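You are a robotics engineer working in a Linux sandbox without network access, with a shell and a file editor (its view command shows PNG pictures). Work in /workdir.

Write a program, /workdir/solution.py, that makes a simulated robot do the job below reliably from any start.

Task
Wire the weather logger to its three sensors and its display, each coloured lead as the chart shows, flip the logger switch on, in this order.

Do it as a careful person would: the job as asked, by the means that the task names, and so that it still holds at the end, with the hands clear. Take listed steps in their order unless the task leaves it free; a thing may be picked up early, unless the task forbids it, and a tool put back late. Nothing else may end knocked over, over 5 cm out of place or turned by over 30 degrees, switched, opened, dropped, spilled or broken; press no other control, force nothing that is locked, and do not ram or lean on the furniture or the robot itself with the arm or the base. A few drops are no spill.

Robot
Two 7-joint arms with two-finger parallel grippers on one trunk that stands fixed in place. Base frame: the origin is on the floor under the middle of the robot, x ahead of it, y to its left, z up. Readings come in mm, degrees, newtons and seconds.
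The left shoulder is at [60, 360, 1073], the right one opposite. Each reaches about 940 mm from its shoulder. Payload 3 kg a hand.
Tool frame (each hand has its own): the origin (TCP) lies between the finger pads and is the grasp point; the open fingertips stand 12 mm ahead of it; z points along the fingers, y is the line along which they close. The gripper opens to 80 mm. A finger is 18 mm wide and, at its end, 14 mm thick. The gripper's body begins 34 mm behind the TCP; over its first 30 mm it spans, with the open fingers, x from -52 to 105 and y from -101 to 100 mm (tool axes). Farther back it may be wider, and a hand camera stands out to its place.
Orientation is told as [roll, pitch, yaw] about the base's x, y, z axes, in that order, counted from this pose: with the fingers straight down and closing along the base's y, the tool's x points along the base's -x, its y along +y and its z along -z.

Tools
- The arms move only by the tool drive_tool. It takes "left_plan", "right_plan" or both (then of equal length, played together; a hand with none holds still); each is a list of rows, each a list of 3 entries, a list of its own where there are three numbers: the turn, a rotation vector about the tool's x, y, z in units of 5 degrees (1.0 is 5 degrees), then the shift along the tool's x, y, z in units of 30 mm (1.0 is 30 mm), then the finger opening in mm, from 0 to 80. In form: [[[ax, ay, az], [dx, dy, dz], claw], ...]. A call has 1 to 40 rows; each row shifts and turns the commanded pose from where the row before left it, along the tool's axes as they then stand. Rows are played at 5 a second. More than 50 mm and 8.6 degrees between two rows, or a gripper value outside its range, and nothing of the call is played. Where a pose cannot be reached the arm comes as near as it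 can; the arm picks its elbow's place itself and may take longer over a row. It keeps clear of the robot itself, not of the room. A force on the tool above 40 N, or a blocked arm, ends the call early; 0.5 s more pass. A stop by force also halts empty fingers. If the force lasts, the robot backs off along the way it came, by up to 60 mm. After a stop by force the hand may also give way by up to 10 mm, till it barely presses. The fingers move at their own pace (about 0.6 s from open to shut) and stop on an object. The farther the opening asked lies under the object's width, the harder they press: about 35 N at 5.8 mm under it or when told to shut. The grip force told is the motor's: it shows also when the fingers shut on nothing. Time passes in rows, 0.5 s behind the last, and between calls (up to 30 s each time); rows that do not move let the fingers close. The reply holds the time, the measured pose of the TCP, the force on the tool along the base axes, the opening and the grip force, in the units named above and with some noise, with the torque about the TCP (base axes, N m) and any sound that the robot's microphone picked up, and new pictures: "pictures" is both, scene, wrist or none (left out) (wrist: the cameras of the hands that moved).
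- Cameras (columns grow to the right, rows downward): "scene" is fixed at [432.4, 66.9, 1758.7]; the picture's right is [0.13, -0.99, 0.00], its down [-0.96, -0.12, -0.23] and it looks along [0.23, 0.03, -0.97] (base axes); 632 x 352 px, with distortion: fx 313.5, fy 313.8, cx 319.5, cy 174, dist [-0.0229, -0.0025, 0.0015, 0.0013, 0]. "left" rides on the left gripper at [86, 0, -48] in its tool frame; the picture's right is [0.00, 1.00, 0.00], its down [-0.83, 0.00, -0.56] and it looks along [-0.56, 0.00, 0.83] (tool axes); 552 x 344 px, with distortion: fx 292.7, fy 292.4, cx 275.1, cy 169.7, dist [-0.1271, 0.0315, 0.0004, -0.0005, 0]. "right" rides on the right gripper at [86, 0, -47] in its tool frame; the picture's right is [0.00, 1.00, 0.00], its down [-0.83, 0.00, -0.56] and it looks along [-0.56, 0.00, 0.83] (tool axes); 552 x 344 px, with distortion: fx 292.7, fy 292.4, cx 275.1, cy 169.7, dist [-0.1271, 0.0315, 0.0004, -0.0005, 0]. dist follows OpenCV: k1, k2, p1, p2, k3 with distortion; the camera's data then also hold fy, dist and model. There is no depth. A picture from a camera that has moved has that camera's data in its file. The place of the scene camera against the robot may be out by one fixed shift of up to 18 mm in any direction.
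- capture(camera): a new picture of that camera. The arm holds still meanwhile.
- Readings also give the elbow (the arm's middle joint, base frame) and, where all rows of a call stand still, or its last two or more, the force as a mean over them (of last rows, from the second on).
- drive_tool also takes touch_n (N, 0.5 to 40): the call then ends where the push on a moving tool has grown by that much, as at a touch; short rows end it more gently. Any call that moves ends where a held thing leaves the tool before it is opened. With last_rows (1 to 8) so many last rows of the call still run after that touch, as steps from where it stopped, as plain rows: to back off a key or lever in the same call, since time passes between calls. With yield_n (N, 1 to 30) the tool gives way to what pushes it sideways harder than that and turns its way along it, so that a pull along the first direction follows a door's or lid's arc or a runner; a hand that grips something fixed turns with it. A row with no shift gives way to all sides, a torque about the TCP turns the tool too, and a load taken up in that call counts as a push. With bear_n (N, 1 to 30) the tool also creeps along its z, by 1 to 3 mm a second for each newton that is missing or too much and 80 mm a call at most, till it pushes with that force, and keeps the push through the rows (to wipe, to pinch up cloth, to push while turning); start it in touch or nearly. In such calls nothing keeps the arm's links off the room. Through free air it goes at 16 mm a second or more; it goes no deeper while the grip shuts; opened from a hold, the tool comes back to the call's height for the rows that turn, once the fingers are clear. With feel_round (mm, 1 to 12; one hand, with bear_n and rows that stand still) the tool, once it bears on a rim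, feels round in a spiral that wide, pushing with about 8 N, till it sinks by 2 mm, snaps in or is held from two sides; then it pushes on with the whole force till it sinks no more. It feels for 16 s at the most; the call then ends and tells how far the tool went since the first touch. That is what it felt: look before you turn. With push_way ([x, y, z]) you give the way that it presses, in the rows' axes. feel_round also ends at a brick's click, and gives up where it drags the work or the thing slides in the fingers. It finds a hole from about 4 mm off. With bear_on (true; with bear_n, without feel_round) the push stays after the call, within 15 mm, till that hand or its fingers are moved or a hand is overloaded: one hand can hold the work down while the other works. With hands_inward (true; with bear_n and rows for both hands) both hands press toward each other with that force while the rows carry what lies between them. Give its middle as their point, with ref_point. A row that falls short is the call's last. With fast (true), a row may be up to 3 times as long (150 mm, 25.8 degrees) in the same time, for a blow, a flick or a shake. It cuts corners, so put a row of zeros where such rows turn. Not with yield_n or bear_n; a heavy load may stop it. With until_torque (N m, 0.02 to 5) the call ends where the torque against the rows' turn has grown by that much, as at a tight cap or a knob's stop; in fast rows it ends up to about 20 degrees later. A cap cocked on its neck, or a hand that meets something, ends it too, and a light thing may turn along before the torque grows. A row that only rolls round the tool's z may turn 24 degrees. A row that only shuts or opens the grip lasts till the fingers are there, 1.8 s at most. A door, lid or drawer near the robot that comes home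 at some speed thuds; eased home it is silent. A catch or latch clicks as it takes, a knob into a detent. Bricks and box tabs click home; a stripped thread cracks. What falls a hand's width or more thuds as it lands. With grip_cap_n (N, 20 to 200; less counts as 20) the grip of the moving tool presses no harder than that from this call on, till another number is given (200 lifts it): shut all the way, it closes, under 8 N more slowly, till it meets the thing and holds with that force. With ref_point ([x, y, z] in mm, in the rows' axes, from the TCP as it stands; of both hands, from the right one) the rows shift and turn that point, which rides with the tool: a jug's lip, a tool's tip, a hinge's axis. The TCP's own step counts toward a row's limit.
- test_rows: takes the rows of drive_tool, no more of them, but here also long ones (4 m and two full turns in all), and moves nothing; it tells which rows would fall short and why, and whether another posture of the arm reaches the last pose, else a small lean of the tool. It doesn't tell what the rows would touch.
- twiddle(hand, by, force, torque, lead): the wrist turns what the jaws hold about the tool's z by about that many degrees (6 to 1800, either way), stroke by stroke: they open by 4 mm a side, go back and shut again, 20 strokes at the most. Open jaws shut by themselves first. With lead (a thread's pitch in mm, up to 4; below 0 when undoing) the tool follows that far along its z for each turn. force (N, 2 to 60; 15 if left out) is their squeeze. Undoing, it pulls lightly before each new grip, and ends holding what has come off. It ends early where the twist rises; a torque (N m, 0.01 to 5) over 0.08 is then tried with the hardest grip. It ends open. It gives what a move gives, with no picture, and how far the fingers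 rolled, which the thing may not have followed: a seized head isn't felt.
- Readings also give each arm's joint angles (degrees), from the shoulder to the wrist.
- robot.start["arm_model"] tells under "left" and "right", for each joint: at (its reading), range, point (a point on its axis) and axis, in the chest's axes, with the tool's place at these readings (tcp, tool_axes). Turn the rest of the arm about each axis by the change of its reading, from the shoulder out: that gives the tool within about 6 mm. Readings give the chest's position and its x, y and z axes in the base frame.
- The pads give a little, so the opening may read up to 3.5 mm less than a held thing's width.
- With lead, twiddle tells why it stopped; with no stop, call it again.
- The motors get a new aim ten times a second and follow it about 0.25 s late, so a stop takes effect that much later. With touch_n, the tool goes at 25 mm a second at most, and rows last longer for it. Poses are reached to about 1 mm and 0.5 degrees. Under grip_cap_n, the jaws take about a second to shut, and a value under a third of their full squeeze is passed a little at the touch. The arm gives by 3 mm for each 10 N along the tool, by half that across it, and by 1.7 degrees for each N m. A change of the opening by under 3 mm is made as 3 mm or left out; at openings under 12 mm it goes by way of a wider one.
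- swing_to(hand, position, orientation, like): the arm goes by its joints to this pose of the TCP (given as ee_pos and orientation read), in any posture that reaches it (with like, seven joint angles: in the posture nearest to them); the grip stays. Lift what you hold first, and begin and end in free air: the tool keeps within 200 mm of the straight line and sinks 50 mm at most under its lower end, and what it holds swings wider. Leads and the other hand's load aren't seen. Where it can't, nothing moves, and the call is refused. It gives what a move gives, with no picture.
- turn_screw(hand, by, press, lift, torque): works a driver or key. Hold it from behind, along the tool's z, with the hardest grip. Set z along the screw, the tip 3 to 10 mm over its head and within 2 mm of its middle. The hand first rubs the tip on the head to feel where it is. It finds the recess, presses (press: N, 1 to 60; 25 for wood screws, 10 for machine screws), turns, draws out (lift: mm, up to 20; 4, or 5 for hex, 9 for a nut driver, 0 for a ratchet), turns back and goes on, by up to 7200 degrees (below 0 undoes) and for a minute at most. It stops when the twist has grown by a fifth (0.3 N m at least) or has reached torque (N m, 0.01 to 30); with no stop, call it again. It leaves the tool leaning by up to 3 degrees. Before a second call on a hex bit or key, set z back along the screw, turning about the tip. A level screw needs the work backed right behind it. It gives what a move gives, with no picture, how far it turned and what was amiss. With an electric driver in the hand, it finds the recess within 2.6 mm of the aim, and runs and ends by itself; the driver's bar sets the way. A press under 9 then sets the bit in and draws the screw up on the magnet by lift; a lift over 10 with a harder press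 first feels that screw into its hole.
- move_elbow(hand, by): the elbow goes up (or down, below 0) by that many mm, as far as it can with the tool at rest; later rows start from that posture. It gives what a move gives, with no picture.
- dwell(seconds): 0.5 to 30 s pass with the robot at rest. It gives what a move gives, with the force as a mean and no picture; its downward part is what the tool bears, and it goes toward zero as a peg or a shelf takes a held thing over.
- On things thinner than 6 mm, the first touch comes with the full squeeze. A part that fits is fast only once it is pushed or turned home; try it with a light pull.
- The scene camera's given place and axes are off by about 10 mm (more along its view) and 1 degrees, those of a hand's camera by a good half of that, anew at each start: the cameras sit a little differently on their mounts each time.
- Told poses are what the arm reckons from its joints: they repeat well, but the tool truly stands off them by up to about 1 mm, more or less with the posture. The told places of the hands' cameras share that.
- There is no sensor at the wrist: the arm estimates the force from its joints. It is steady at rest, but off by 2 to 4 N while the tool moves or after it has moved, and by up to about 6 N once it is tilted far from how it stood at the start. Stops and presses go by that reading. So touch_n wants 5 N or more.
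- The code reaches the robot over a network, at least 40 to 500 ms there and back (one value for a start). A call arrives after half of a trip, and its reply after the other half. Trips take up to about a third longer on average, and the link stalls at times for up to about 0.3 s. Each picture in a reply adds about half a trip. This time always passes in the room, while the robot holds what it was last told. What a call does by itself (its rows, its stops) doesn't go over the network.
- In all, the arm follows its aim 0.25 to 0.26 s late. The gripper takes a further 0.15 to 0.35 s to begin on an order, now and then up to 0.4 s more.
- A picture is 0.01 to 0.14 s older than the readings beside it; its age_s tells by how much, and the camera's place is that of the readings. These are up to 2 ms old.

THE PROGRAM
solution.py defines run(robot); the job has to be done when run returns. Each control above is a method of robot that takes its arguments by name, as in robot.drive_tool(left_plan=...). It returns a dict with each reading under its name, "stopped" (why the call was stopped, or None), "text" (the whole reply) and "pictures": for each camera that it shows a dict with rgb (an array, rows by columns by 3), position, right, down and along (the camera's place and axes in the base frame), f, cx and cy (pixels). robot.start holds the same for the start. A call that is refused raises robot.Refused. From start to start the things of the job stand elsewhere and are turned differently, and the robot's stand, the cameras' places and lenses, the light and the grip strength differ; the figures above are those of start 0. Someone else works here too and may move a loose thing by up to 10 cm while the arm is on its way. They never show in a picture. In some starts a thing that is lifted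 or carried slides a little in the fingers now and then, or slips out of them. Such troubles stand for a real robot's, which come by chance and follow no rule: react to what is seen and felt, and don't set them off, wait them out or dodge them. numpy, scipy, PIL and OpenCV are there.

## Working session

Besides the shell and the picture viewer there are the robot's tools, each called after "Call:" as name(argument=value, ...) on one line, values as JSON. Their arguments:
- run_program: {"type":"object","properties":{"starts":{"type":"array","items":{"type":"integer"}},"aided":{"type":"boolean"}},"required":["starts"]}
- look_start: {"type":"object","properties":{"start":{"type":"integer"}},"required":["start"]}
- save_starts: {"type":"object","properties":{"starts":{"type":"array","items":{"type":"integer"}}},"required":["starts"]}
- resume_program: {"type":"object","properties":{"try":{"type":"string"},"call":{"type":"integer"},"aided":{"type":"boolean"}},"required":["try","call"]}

Start 0 reads:
time: 0.0
left_ee_pos: [616.6, 320.4, 1174.2]
left_orientation: [0.0, 0.0, 0.1]
left_ft_force: [0.0, 0.0, 0.0]
left_torque: [0.0, 0.0, 0.0]
left_opening: 80.0
left_gripper_force: 0.1
left_joint angles: [4.5, -0.9, -0.4, 104.4, 0.0, 76.6, 4.1]
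left_elbow: [137.0, 355.1, 1390.2]
right_ee_pos: [638.7, -202.7, 1094.3]
right_orientation: [0.0, -0.1, 0.0]
right_ft_force: [0.0, 0.0, 0.0]
right_torque: [0.0, 0.0, 0.0]
right_opening: 80.0
right_gripper_force: 0.1
right_joint angles: [10.8, 8.0, 4.7, 104.9, -0.7, 67.1, 15.7]
right_elbow: [182.0, -330.1, 1374.1]
chest position: [-0.0, 0.0, 1072.9]
chest axes: [[1.0, 0.0, 0.0], [0.0, 1.0, 0.0], [0.0, 0.0, 1.0]]
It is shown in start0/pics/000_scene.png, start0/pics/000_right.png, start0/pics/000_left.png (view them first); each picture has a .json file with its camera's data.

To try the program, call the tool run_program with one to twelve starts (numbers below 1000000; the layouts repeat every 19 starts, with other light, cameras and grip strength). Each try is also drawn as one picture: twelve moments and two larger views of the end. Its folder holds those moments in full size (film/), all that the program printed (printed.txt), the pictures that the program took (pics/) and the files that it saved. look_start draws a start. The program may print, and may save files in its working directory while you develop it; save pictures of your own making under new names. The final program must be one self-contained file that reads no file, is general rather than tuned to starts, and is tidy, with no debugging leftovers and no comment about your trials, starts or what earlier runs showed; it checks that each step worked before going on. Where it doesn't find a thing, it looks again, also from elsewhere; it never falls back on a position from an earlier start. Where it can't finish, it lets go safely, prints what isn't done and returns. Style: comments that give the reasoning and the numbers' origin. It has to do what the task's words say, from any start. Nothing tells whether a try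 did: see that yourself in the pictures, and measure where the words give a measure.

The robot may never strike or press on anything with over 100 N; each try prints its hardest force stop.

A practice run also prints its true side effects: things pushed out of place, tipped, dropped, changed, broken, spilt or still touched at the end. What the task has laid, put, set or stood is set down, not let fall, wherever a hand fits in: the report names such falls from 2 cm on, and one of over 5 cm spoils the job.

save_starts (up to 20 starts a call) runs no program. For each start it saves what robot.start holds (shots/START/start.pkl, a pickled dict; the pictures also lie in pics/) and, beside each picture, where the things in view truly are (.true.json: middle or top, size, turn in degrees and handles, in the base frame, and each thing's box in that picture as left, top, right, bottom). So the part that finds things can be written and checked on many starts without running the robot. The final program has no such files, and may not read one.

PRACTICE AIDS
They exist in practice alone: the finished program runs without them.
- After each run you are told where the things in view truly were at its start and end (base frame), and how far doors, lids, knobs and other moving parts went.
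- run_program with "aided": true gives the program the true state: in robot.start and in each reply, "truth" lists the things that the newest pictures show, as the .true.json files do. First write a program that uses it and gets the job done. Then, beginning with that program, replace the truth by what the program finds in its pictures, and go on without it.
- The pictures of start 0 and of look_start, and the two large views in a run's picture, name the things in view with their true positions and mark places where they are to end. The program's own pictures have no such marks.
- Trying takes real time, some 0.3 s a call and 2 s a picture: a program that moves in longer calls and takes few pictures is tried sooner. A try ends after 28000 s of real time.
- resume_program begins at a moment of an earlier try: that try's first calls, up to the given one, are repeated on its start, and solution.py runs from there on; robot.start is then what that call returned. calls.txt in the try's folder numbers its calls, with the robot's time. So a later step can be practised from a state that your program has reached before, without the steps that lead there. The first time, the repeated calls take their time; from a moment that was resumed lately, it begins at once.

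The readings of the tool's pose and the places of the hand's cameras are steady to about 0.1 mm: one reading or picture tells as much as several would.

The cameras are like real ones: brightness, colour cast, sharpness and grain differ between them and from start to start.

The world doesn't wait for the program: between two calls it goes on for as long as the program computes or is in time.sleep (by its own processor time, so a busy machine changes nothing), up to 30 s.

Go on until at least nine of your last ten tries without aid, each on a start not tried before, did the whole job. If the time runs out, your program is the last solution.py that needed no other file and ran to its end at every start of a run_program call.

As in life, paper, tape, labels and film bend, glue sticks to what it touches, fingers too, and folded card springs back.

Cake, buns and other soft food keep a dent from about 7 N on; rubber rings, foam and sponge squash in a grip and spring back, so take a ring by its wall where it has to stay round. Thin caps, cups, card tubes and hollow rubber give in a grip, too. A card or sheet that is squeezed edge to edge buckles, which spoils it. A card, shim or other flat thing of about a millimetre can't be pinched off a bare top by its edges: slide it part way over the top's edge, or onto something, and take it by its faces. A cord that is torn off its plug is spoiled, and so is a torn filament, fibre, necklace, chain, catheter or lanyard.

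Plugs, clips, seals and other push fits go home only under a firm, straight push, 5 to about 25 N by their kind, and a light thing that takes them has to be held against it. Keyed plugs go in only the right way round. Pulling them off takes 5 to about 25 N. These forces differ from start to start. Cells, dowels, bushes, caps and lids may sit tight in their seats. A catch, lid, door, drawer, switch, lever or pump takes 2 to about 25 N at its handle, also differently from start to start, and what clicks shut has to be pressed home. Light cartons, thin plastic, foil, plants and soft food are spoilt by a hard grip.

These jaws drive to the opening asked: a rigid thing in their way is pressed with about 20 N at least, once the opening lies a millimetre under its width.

```bash
cd /workdir; ls -laR . | head -60; cat start0/pics/*.json; nproc; free -g; python3 -c "import cv2, scipy, numpy; print(cv2.__version__, scipy.__version__, numpy.__version__)"
```

```text
.:
total 16
drwxr-xr-x  4 agent agent 4096 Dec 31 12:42 .
drwxr-xr-x 22 root  root  4096 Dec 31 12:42 ..
drwxr-xr-x  2 agent agent 4096 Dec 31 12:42 pics
drwxr-xr-x  3 agent agent 4096 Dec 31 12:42 start0

./pics:
total 8
drwxr-xr-x 2 agent agent 4096 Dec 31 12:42 .
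drwxr-xr-x 4 agent agent 4096 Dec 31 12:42 ..

./start0:
total 12
drwxr-xr-x 3 agent agent 4096 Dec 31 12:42 .
drwxr-xr-x 4 agent agent 4096 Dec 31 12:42 ..
drwxr-xr-x 2 agent agent 4096 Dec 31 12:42 pics

./start0/pics:
total 804
drwxr-xr-x 2 agent agent   4096 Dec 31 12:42 .
drwxr-xr-x 3 agent agent   4096 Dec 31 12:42 ..
-rw-r--r-- 1 agent agent    272 Jan  1  1970 000_left.json
-rw-r--r-- 1 agent agent 244027 Jan  1  1970 000_left.png
-rw-r--r-- 1 agent agent    272 Jan  1  1970 000_right.json
-rw-r--r-- 1 agent agent 230142 Jan  1  1970 000_right.png
-rw-r--r-- 1 agent agent    272 Jan  1  1970 000_scene.json
-rw-r--r-- 1 agent agent 321959 Jan  1  1970 000_scene.png
{"position": [530.6, 321.4, 1221.9], "right": [-0.0021, 1.0, 0.0006], "down": [0.8266, 0.0014, 0.5628], "along": [0.5628, 0.0017, -0.8266], "f": 292.7, "cx": 275.1, "cy": 169.7, "fy": 292.4, "dist": [-0.1271, 0.0315, 0.0004, -0.0005, 0], "model": "radial", "age_s": 0.034}{"position": [552.4, -202.1, 1141.5], "right": [-0.0006, 1.0, 0.0009], "down": [0.8258, -0.0001, 0.564], "along": [0.564, 0.0011, -0.8258], "f": 292.7, "cx": 275.1, "cy": 169.7, "fy": 292.4, "dist": [-0.1271, 0.0315, 0.0004, -0.0005, 0], "model": "radial", "age_s": 0.028}{"position": [432.4, 66.9, 1758.7], "right": [0.1253, -0.9921, 0.0], "down": [-0.9644, -0.1218, -0.2348], "along": [0.233, 0.0294, -0.972], "f": 313.5, "cx": 319.5, "cy": 174.0, "fy": 313.8, "dist": [-0.0229, -0.0025, 0.0015, 0.0013, 0], "model": "radial", "age_s": 0.081}2
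               total        used        free      shared  buff/cache   available
Mem:               3           0           3           0           0           3
Swap:              0           0           0
4.12.0 1.16.1 2.3.5
```

View /workdir/start0/pics/000_scene.png

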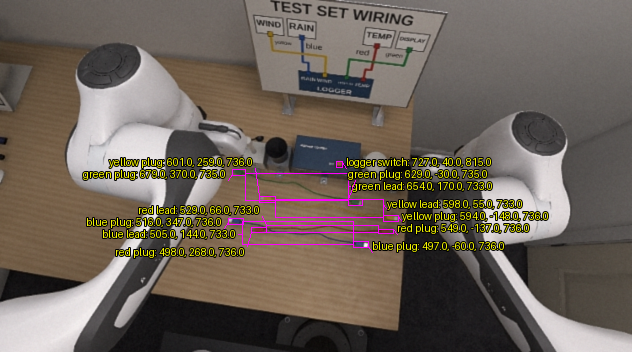

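View /workdir/start0/pics/000_right.png

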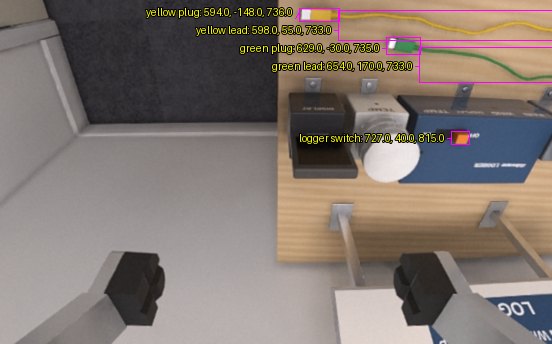

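View /workdir/start0/pics/000_left.png

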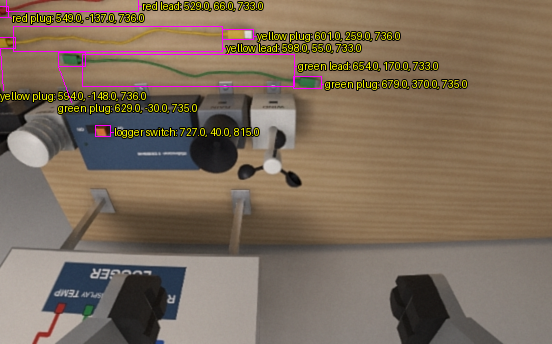

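Call:
save_starts(starts=[0,1,2,3,4,5,6,7,8,9,10,11,12,13,14,15,16,17,18,19])

```text
shots/0: start.pkl, pics/000_scene.true.json, pics/000_right.true.json, pics/000_left.true.json
shots/1: start.pkl, pics/000_scene.true.json, pics/000_right.true.json, pics/000_left.true.json
shots/2: start.pkl, pics/000_scene.true.json, pics/000_right.true.json, pics/000_left.true.json
shots/3: start.pkl, pics/000_scene.true.json, pics/000_right.true.json, pics/000_left.true.json
shots/4: start.pkl, pics/000_scene.true.json, pics/000_right.true.json, pics/000_left.true.json
shots/5: start.pkl, pics/000_scene.true.json, pics/000_right.true.json, pics/000_left.true.json
shots/6: start.pkl, pics/000_scene.true.json, pics/000_right.true.json, pics/000_left.true.json
shots/7: start.pkl, pics/000_scene.true.json, pics/000_right.true.json, pics/000_left.true.json
shots/8: start.pkl, pics/000_scene.true.json, pics/000_right.true.json, pics/000_left.true.json
shots/9: start.pkl, pics/000_scene.true.json, pics/000_right.true.json, pics/000_left.true.json
shots/10: start.pkl, pics/000_scene.true.json, pics/000_right.true.json, pics/000_left.true.json
shots/11: start.pkl, pics/000_scene.true.json, pics/000_right.true.json, pics/000_left.true.json
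shots/12: start.pkl, pics/000_scene.true.json, pics/000_right.true.json, pics/000_left.true.json
shots/13: start.pkl, pics/000_scene.true.json, pics/000_right.true.json, pics/000_left.true.json
shots/14: start.pkl, pics/000_scene.true.json, pics/000_right.true.json, pics/000_left.true.json
shots/15: start.pkl, pics/000_scene.true.json, pics/000_right.true.json, pics/000_left.true.json
shots/16: start.pkl, pics/000_scene.true.json, pics/000_right.true.json, pics/000_left.true.json
shots/17: start.pkl, pics/000_scene.true.json, pics/000_right.true.json, pics/000_left.true.json
shots/18: start.pkl, pics/000_scene.true.json, pics/000_right.true.json, pics/000_left.true.json
shots/19: start.pkl, pics/000_scene.true.json, pics/000_right.true.json, pics/000_left.true.json
```

```bash
cd /workdir; ls shots/0 shots/0/pics; cat shots/0/pics/000_scene.true.json; echo; python3 -c "
import pickle
d=pickle.load(open('shots/0/start.pkl','rb'))
for k,v in d.items():
    if k=='pictures':
        for c,p in v.items(): print(c,{a:(b if a!='rgb' else b.shape) for a,b in p.items()})
    else: print(k,':',v)
"
```

```text
shots/0:
pics
start.pkl

shots/0/pics:
000_left.json
000_left.png
000_left.true.json
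000_right.json
000_right.png
000_right.true.json
000_scene.json
000_scene.png
000_scene.true.json
{"time_s": 0.0, "things": [{"name": "blue lead", "centre": [505.0, 144.0, 733.0], "corners": [[515.0, 325.0, 736.0], [498.0, -38.0, 736.0], [498.0, -38.0, 736.0], [515.0, 325.0, 736.0]], "top_z": 736.0, "box": [242, 221, 353, 244]}, {"name": "blue plug", "centre": [516.0, 347.0, 736.0], "size": [14.0, 12.0, 49.0], "yaw": -3.0, "tilt": 90, "foot_top_z": [730.0, 742.0], "box": [228, 218, 243, 224]}, {"name": "blue plug", "centre": [497.0, -60.0, 736.0], "size": [14.0, 12.0, 49.0], "yaw": 178.0, "tilt": 90, "foot_top_z": [730.0, 742.0], "box": [353, 241, 368, 247]}, {"name": "red lead", "centre": [529.0, 66.0, 733.0], "corners": [[503.0, 246.0, 736.0], [546.0, -114.0, 736.0], [546.0, -114.0, 736.0], [503.0, 246.0, 736.0]], "top_z": 736.0, "box": [266, 225, 378, 232]}, {"name": "red plug", "centre": [498.0, 268.0, 736.0], "size": [12.0, 12.0, 50.0], "yaw": 14.0, "tilt": 90, "foot_top_z": [730.0, 742.0], "box": [251, 227, 266, 232]}, {"name": "red plug", "centre": [549.0, -137.0, 736.0], "size": [12.0, 12.0, 50.0], "yaw": -173.0, "tilt": 90, "foot_top_z": [730.0, 742.0], "box": [378, 229, 393, 233]}, {"name": "yellow lead", "centre": [598.0, 55.0, 733.0], "corners": [[600.0, 236.0, 736.0], [595.0, -126.0, 736.0], [595.0, -126.0, 736.0], [600.0, 236.0, 736.0]], "top_z": 736.0, "box": [275, 199, 383, 217]}, {"name": "yellow plug", "centre": [601.0, 259.0, 736.0], "size": [14.0, 12.0, 49.0], "yaw": -1.0, "tilt": 90, "foot_top_z": [730.0, 742.0], "box": [259, 196, 275, 202]}, {"name": "yellow plug", "centre": [594.0, -148.0, 736.0], "size": [14.0, 12.0, 49.0], "yaw": 179.0, "tilt": 90, "foot_top_z": [730.0, 742.0], "box": [383, 215, 398, 221]}, {"name": "green lead", "centre": [654.0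, 170.0, 733.0], "corners": [[632.0, -9.0, 735.0], [632.0, -9.0, 735.0], [676.0, 350.0, 735.0], [676.0, 350.0, 735.0]], "top_z": 735.0, "box": [245, 173, 348, 200]}, {"name": "green plug", "centre": [679.0, 370.0, 735.0], "size": [16.0, 10.0, 45.0], "yaw": -7.0, "tilt": 90, "foot_top_z": [730.0, 740.0], "box": [232, 169, 245, 175]}, {"name": "green plug", "centre": [629.0, -30.0, 735.0], "size": [16.0, 10.0, 45.0], "yaw": 173.0, "tilt": 90, "foot_top_z": [730.0, 740.0], "box": [348, 199, 362, 205]}, {"name": "logger switch", "centre": [727.0, 40.0, 815.0], "handles": [[727.0, 40.0, 816.0]], "moves": "slides", "axis": [0.0, -1.0, 0.0], "now": 0.0, "shut_open": [0.0, 22.0], "box": [336, 161, 342, 167]}]}
stopped : None
text : time: 0.0
left_ee_pos: [616.6, 320.4, 1174.2]
left_orientation: [0.0, 0.0, 0.1]
left_ft_force: [0.0, 0.0, 0.0]
left_torque: [0.0, 0.0, 0.0]
left_opening: 80.0
left_gripper_force: 0.1
left_joint angles: [4.5, -0.9, -0.4, 104.4, 0.0, 76.6, 4.1]
left_elbow: [137.0, 355.1, 1390.2]
right_ee_pos: [638.7, -202.7, 1094.3]
right_orientation: [0.0, -0.1, 0.0]
right_ft_force: [0.0, 0.0, 0.0]
right_torque: [0.0, 0.0, 0.0]
right_opening: 80.0
right_gripper_force: 0.1
right_joint angles: [10.8, 8.0, 4.7, 104.9, -0.7, 67.1, 15.7]
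right_elbow: [182.0, -330.1, 1374.1]
chest position: [-0.0, 0.0, 1072.9]
chest axes: [[1.0, 0.0, 0.0], [0.0, 1.0, 0.0], [0.0, 0.0, 1.0]]
time : 0.0
left_ee_pos : [616.6, 320.4, 1174.2]
left_orientation : [0.0, 0.0, 0.1]
left_ft_force : [0.0, 0.0, 0.0]
left_torque : [0.0, 0.0, 0.0]
left_opening : 80.0
left_gripper_force : 0.1
left_joint angles : [4.5, -0.9, -0.4, 104.4, 0.0, 76.6, 4.1]
left_elbow : [137.0, 355.1, 1390.2]
right_ee_pos : [638.7, -202.7, 1094.3]
right_orientation : [0.0, -0.1, 0.0]
right_ft_force : [0.0, 0.0, 0.0]
right_torque : [0.0, 0.0, 0.0]
right_opening : 80.0
right_gripper_force : 0.1
right_joint angles : [10.8, 8.0, 4.7, 104.9, -0.7, 67.1, 15.7]
right_elbow : [182.0, -330.1, 1374.1]
chest position : [-0.0, 0.0, 1072.9]
chest axes : [[1.0, 0.0, 0.0], [0.0, 1.0, 0.0], [0.0, 0.0, 1.0]]
scene {'position': array([ 432.4,   66.9, 1758.7]), 'right': array([ 0.1253, -0.9921,  0.    ]), 'down': array([-0.9644, -0.1218, -0.2348]), 'along': array([ 0.233 ,  0.0294, -0.972 ]), 'f': 313.5, 'cx': 319.5, 'cy': 174.0, 'fy': 313.8, 'dist': array([-0.0229, -0.0025,  0.0015,  0.0013,  0.    ]), 'model': 'radial', 'age_s': 0.081, 'rgb': (352, 632, 3)}
right {'position': array([ 552.4, -202.1, 1141.5]), 'right': array([-6.e-04,  1.e+00,  9.e-04]), 'down': array([ 8.258e-01, -1.000e-04,  5.640e-01]), 'along': array([ 0.564 ,  0.0011, -0.8258]), 'f': 292.7, 'cx': 275.1, 'cy': 169.7, 'fy': 292.4, 'dist': array([-0.1271,  0.0315,  0.0004, -0.0005,  0.    ]), 'model': 'radial', 'age_s': 0.028, 'rgb': (344, 552, 3)}
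left {'position': array([ 530.6,  321.4, 1221.9]), 'right': array([-2.1e-03,  1.0e+00,  6.0e-04]), 'down': array([0.8266, 0.0014, 0.5628]), 'along': array([ 0.5628,  0.0017, -0.8266]), 'f': 292.7, 'cx': 275.1, 'cy': 169.7, 'fy': 292.4, 'dist': array([-0.1271,  0.0315,  0.0004, -0.0005,  0.    ]), 'model': 'radial', 'age_s': 0.034, 'rgb': (344, 552, 3)}
arm_model : {'left': {'at': [4.48, -0.94, -0.42, 104.38, 0.02, 76.58, 4.13], 'range': [[-164.0, 164.0], [-99.0, 99.0], [-164.0, 164.0], [6.0, 174.0], [-164.0, 164.0], [-33.0, 179.0], [-209.0, 119.0]], 'point': [[60.0, 360.0, 0.0], [60.0, 360.0, 0.0], [54.8, 360.4, 316.0], [137.1, 354.6, 317.3], [528.8, 326.8, 308.3], [528.8, 326.8, 308.3], [616.5, 320.5, 201.2]], 'axis': [[0.0, 0.0, -1.0], [0.0781, 0.9969, 0.0], [0.0163, -0.0013, -0.9999], [0.0708, 0.9975, -0.0001], [-0.9702, 0.0689, 0.2325], [0.0707, 0.9975, -0.0005], [0.0004, 0.0005, 1.0]], 'slides': [False, False, False, False, False, False, False], 'tcp': [616.5, 320.4, 101.2], 'tool_axes': [[-1.0, -0.0014, 0.0004], [-0.0014, 1.0, -0.0005], [-0.0004, -0.0005, -1.0]]}, 'right': {'at': [10.77, 8.01, 4.71, 104.9, -0.74, 67.07, 15.7], 'range': [[-164.0, 164.0], [-99.0, 99.0], [-164.0, 164.0], [6.0, 174.0], [-164.0, 164.0], [-33.0, 179.0], [-209.0, 119.0]], 'point': [[60.0, -360.0, 0.0], [60.0, -360.0, 0.0], [103.3, -351.8, 312.9], [182.0, -329.9, 301.5], [553.7, -226.5, 228.1], [553.7, -226.5, 228.1], [638.5, -202.6, 121.2]], 'axis': [[0.0, 0.0, 1.0], [-0.1868, 0.9824, 0.0], [0.1369, 0.026, 0.9902], [-0.266, 0.9639, 0.0114], [0.8869, 0.2494, -0.3889], [-0.2709, 0.9626, -0.0005], [0.0009, -0.0003, -1.0]], 'slides': [False, False, False, False, False, False, False], 'tcp': [638.6, -202.7, 21.2], 'tool_axes': [[-1.0, -0.0002, -0.0009], [-0.0002, 1.0, -0.0003], [0.0009, -0.0003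, -1.0]]}}
```

```bash
cd /workdir; mkdir -p dev; cat > dev/mont.py <<'E'
import pickle,numpy as np,cv2
for g in range(5):
    ims=[]
    for s in range(g*4,g*4+4):
        d=pickle.load(open(f'shots/{s}/start.pkl','rb'))
        im=d['pictures']['scene']['rgb'][:,:,::-1].copy()
        print(s,im.shape,d['pictures']['scene']['position'],d['pictures']['scene']['f'],d['left_ee_pos'],d['right_ee_pos'],d['chest position'], d['pictures']['left']['rgb'].shape,d['pictures']['left']['f'])
        im=cv2.resize(im,(948,528),interpolation=cv2.INTER_CUBIC)
        cv2.putText(im,str(s),(10,30),0,1,(0,255,255),2)
        ims.append(im)
    cv2.imwrite(f'dev/m{g}.png',np.vstack([np.hstack(ims[:2]),np.hstack(ims[2:])]))
E
python3 dev/mont.py
```

```text
0 (352, 632, 3) [ 432.4   66.9 1758.7] 313.5 [616.6, 320.4, 1174.2] [638.7, -202.7, 1094.3] [-0.0, 0.0, 1072.9] (344, 552, 3) 292.7
1 (352, 632, 3) [ 214.9 -682.5 1113.7] 411.9 [611.9, 294.6, 1170.1] [528.3, -144.5, 1074.1] [-0.2, -0.3, 1073.2] (344, 552, 3) 292.7
2 (352, 632, 3) [ 378.3 -715.  1183.2] 378.2 [604.1, 272.4, 1171.0] [541.8, -255.4, 1078.1] [0.1, -0.1, 1073.0] (344, 552, 3) 292.7
3 (352, 632, 3) [ 378.5 -740.1 1114.9] 412.6 [499.8, 241.9, 1074.2] [643.9, -221.5, 1127.5] [0.0, 0.0, 1073.1] (344, 552, 3) 292.7
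4 (352, 632, 3) [ 193.6  702.9 1110.2] 453.9 [531.3, 243.2, 1085.9] [639.3, -240.1, 1112.6] [0.0, 0.0, 1072.9] (344, 552, 3) 292.7
5 (352, 632, 3) [ 228.6 -758.6 1246.1] 398.0 [674.3, 130.0, 1100.2] [477.4, -251.1, 1136.9] [-0.1, -0.0, 1072.9] (344, 552, 3) 292.7
6 (352, 632, 3) [ 134.6 -620.1 1391.7] 416.5 [578.5, 151.1, 1071.4] [515.7, -239.5, 1154.1] [0.0, 0.1, 1073.1] (344, 552, 3) 292.7
7 (352, 632, 3) [ 410.4 -673.4 1082.9] 398.2 [559.7, 309.9, 1104.3] [612.9, -139.3, 1100.7] [-0.1, 0.1, 1073.0] (344, 552, 3) 292.7
8 (352, 632, 3) [ 224.8   23.6 1725.9] 329.6 [564.9, 325.7, 1158.7] [524.1, -232.6, 1072.0] [0.0, -0.1, 1073.1] (344, 552, 3) 292.7
9 (352, 632, 3) [ 426.1 -698.7 1104.3] 393.3 [511.7, 296.4, 1149.2] [560.9, -123.0, 1079.1] [-0.1, -0.0, 1073.1] (344, 552, 3) 292.7
10 (352, 632, 3) [ 203.3 -674.8 1109.1] 414.1 [523.9, 235.5, 1153.0] [483.0, -217.5, 1081.2] [-0.1, 0.0, 1073.1] (344, 552, 3) 292.7
11 (352, 632, 3) [ 297.1 -730.8 1113.3] 389.7 [552.8, 305.1, 1124.1] [611.8, -281.8, 1159.3] [0.1, 0.0, 1073.3] (344, 552, 3) 292.7
12 (352, 632, 3) [ 135.1 -658.3 1071. ] 402.3 [634.9, 262.0, 1169.9] [630.9, -178.9, 1140.4] [0.1, -0.0, 1073.0] (344, 552, 3) 292.7
13 (352, 632, 3) [ 405.7 -750.5 1140.4] 390.1 [555.1, 285.4, 1171.5] [643.8, -267.1, 1152.3] [-0.2, -0.2, 1073.1] (344, 552, 3) 292.7
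14 (352, 632, 3) [ 400.3 -875.7 1157.8] 411.5 [530.3, 145.1, 1166.4] [468.2, -342.9, 1088.8] [-0.1, 0.1, 1072.9] (344, 552, 3) 292.7
15 (352, 632, 3) [ 361.5 -675.1 1277.3] 387.2 [521.6, 281.3, 1174.9] [525.9, -260.9, 1078.9] [-0.0, 0.1, 1072.9] (344, 552, 3) 292.7
16 (352, 632, 3) [ 219.    14.2 1707.6] 325.1 [536.7, 203.2, 1084.1] [556.2, -321.4, 1079.4] [-0.0, 0.0, 1073.2] (344, 552, 3) 292.7
17 (352, 632, 3) [ 294.6 -706.5 1171.6] 373.2 [553.6, 257.5, 1110.5] [491.5, -198.9, 1120.5] [0.1, 0.0, 1073.0] (344, 552, 3) 292.7
18 (352, 632, 3) [ 186.6 -649.1 1216.3] 423.1 [532.9, 197.5, 1122.0] [565.9, -235.1, 1162.0] [0.0, -0.0, 1073.0] (344, 552, 3) 292.7
19 (352, 632, 3) [ 425.9 -628.2 1283.6] 384.5 [557.2, 344.2, 1170.4] [482.6, -179.3, 1070.1] [-0.1, 0.1, 1073.0] (344, 552, 3) 292.7
```

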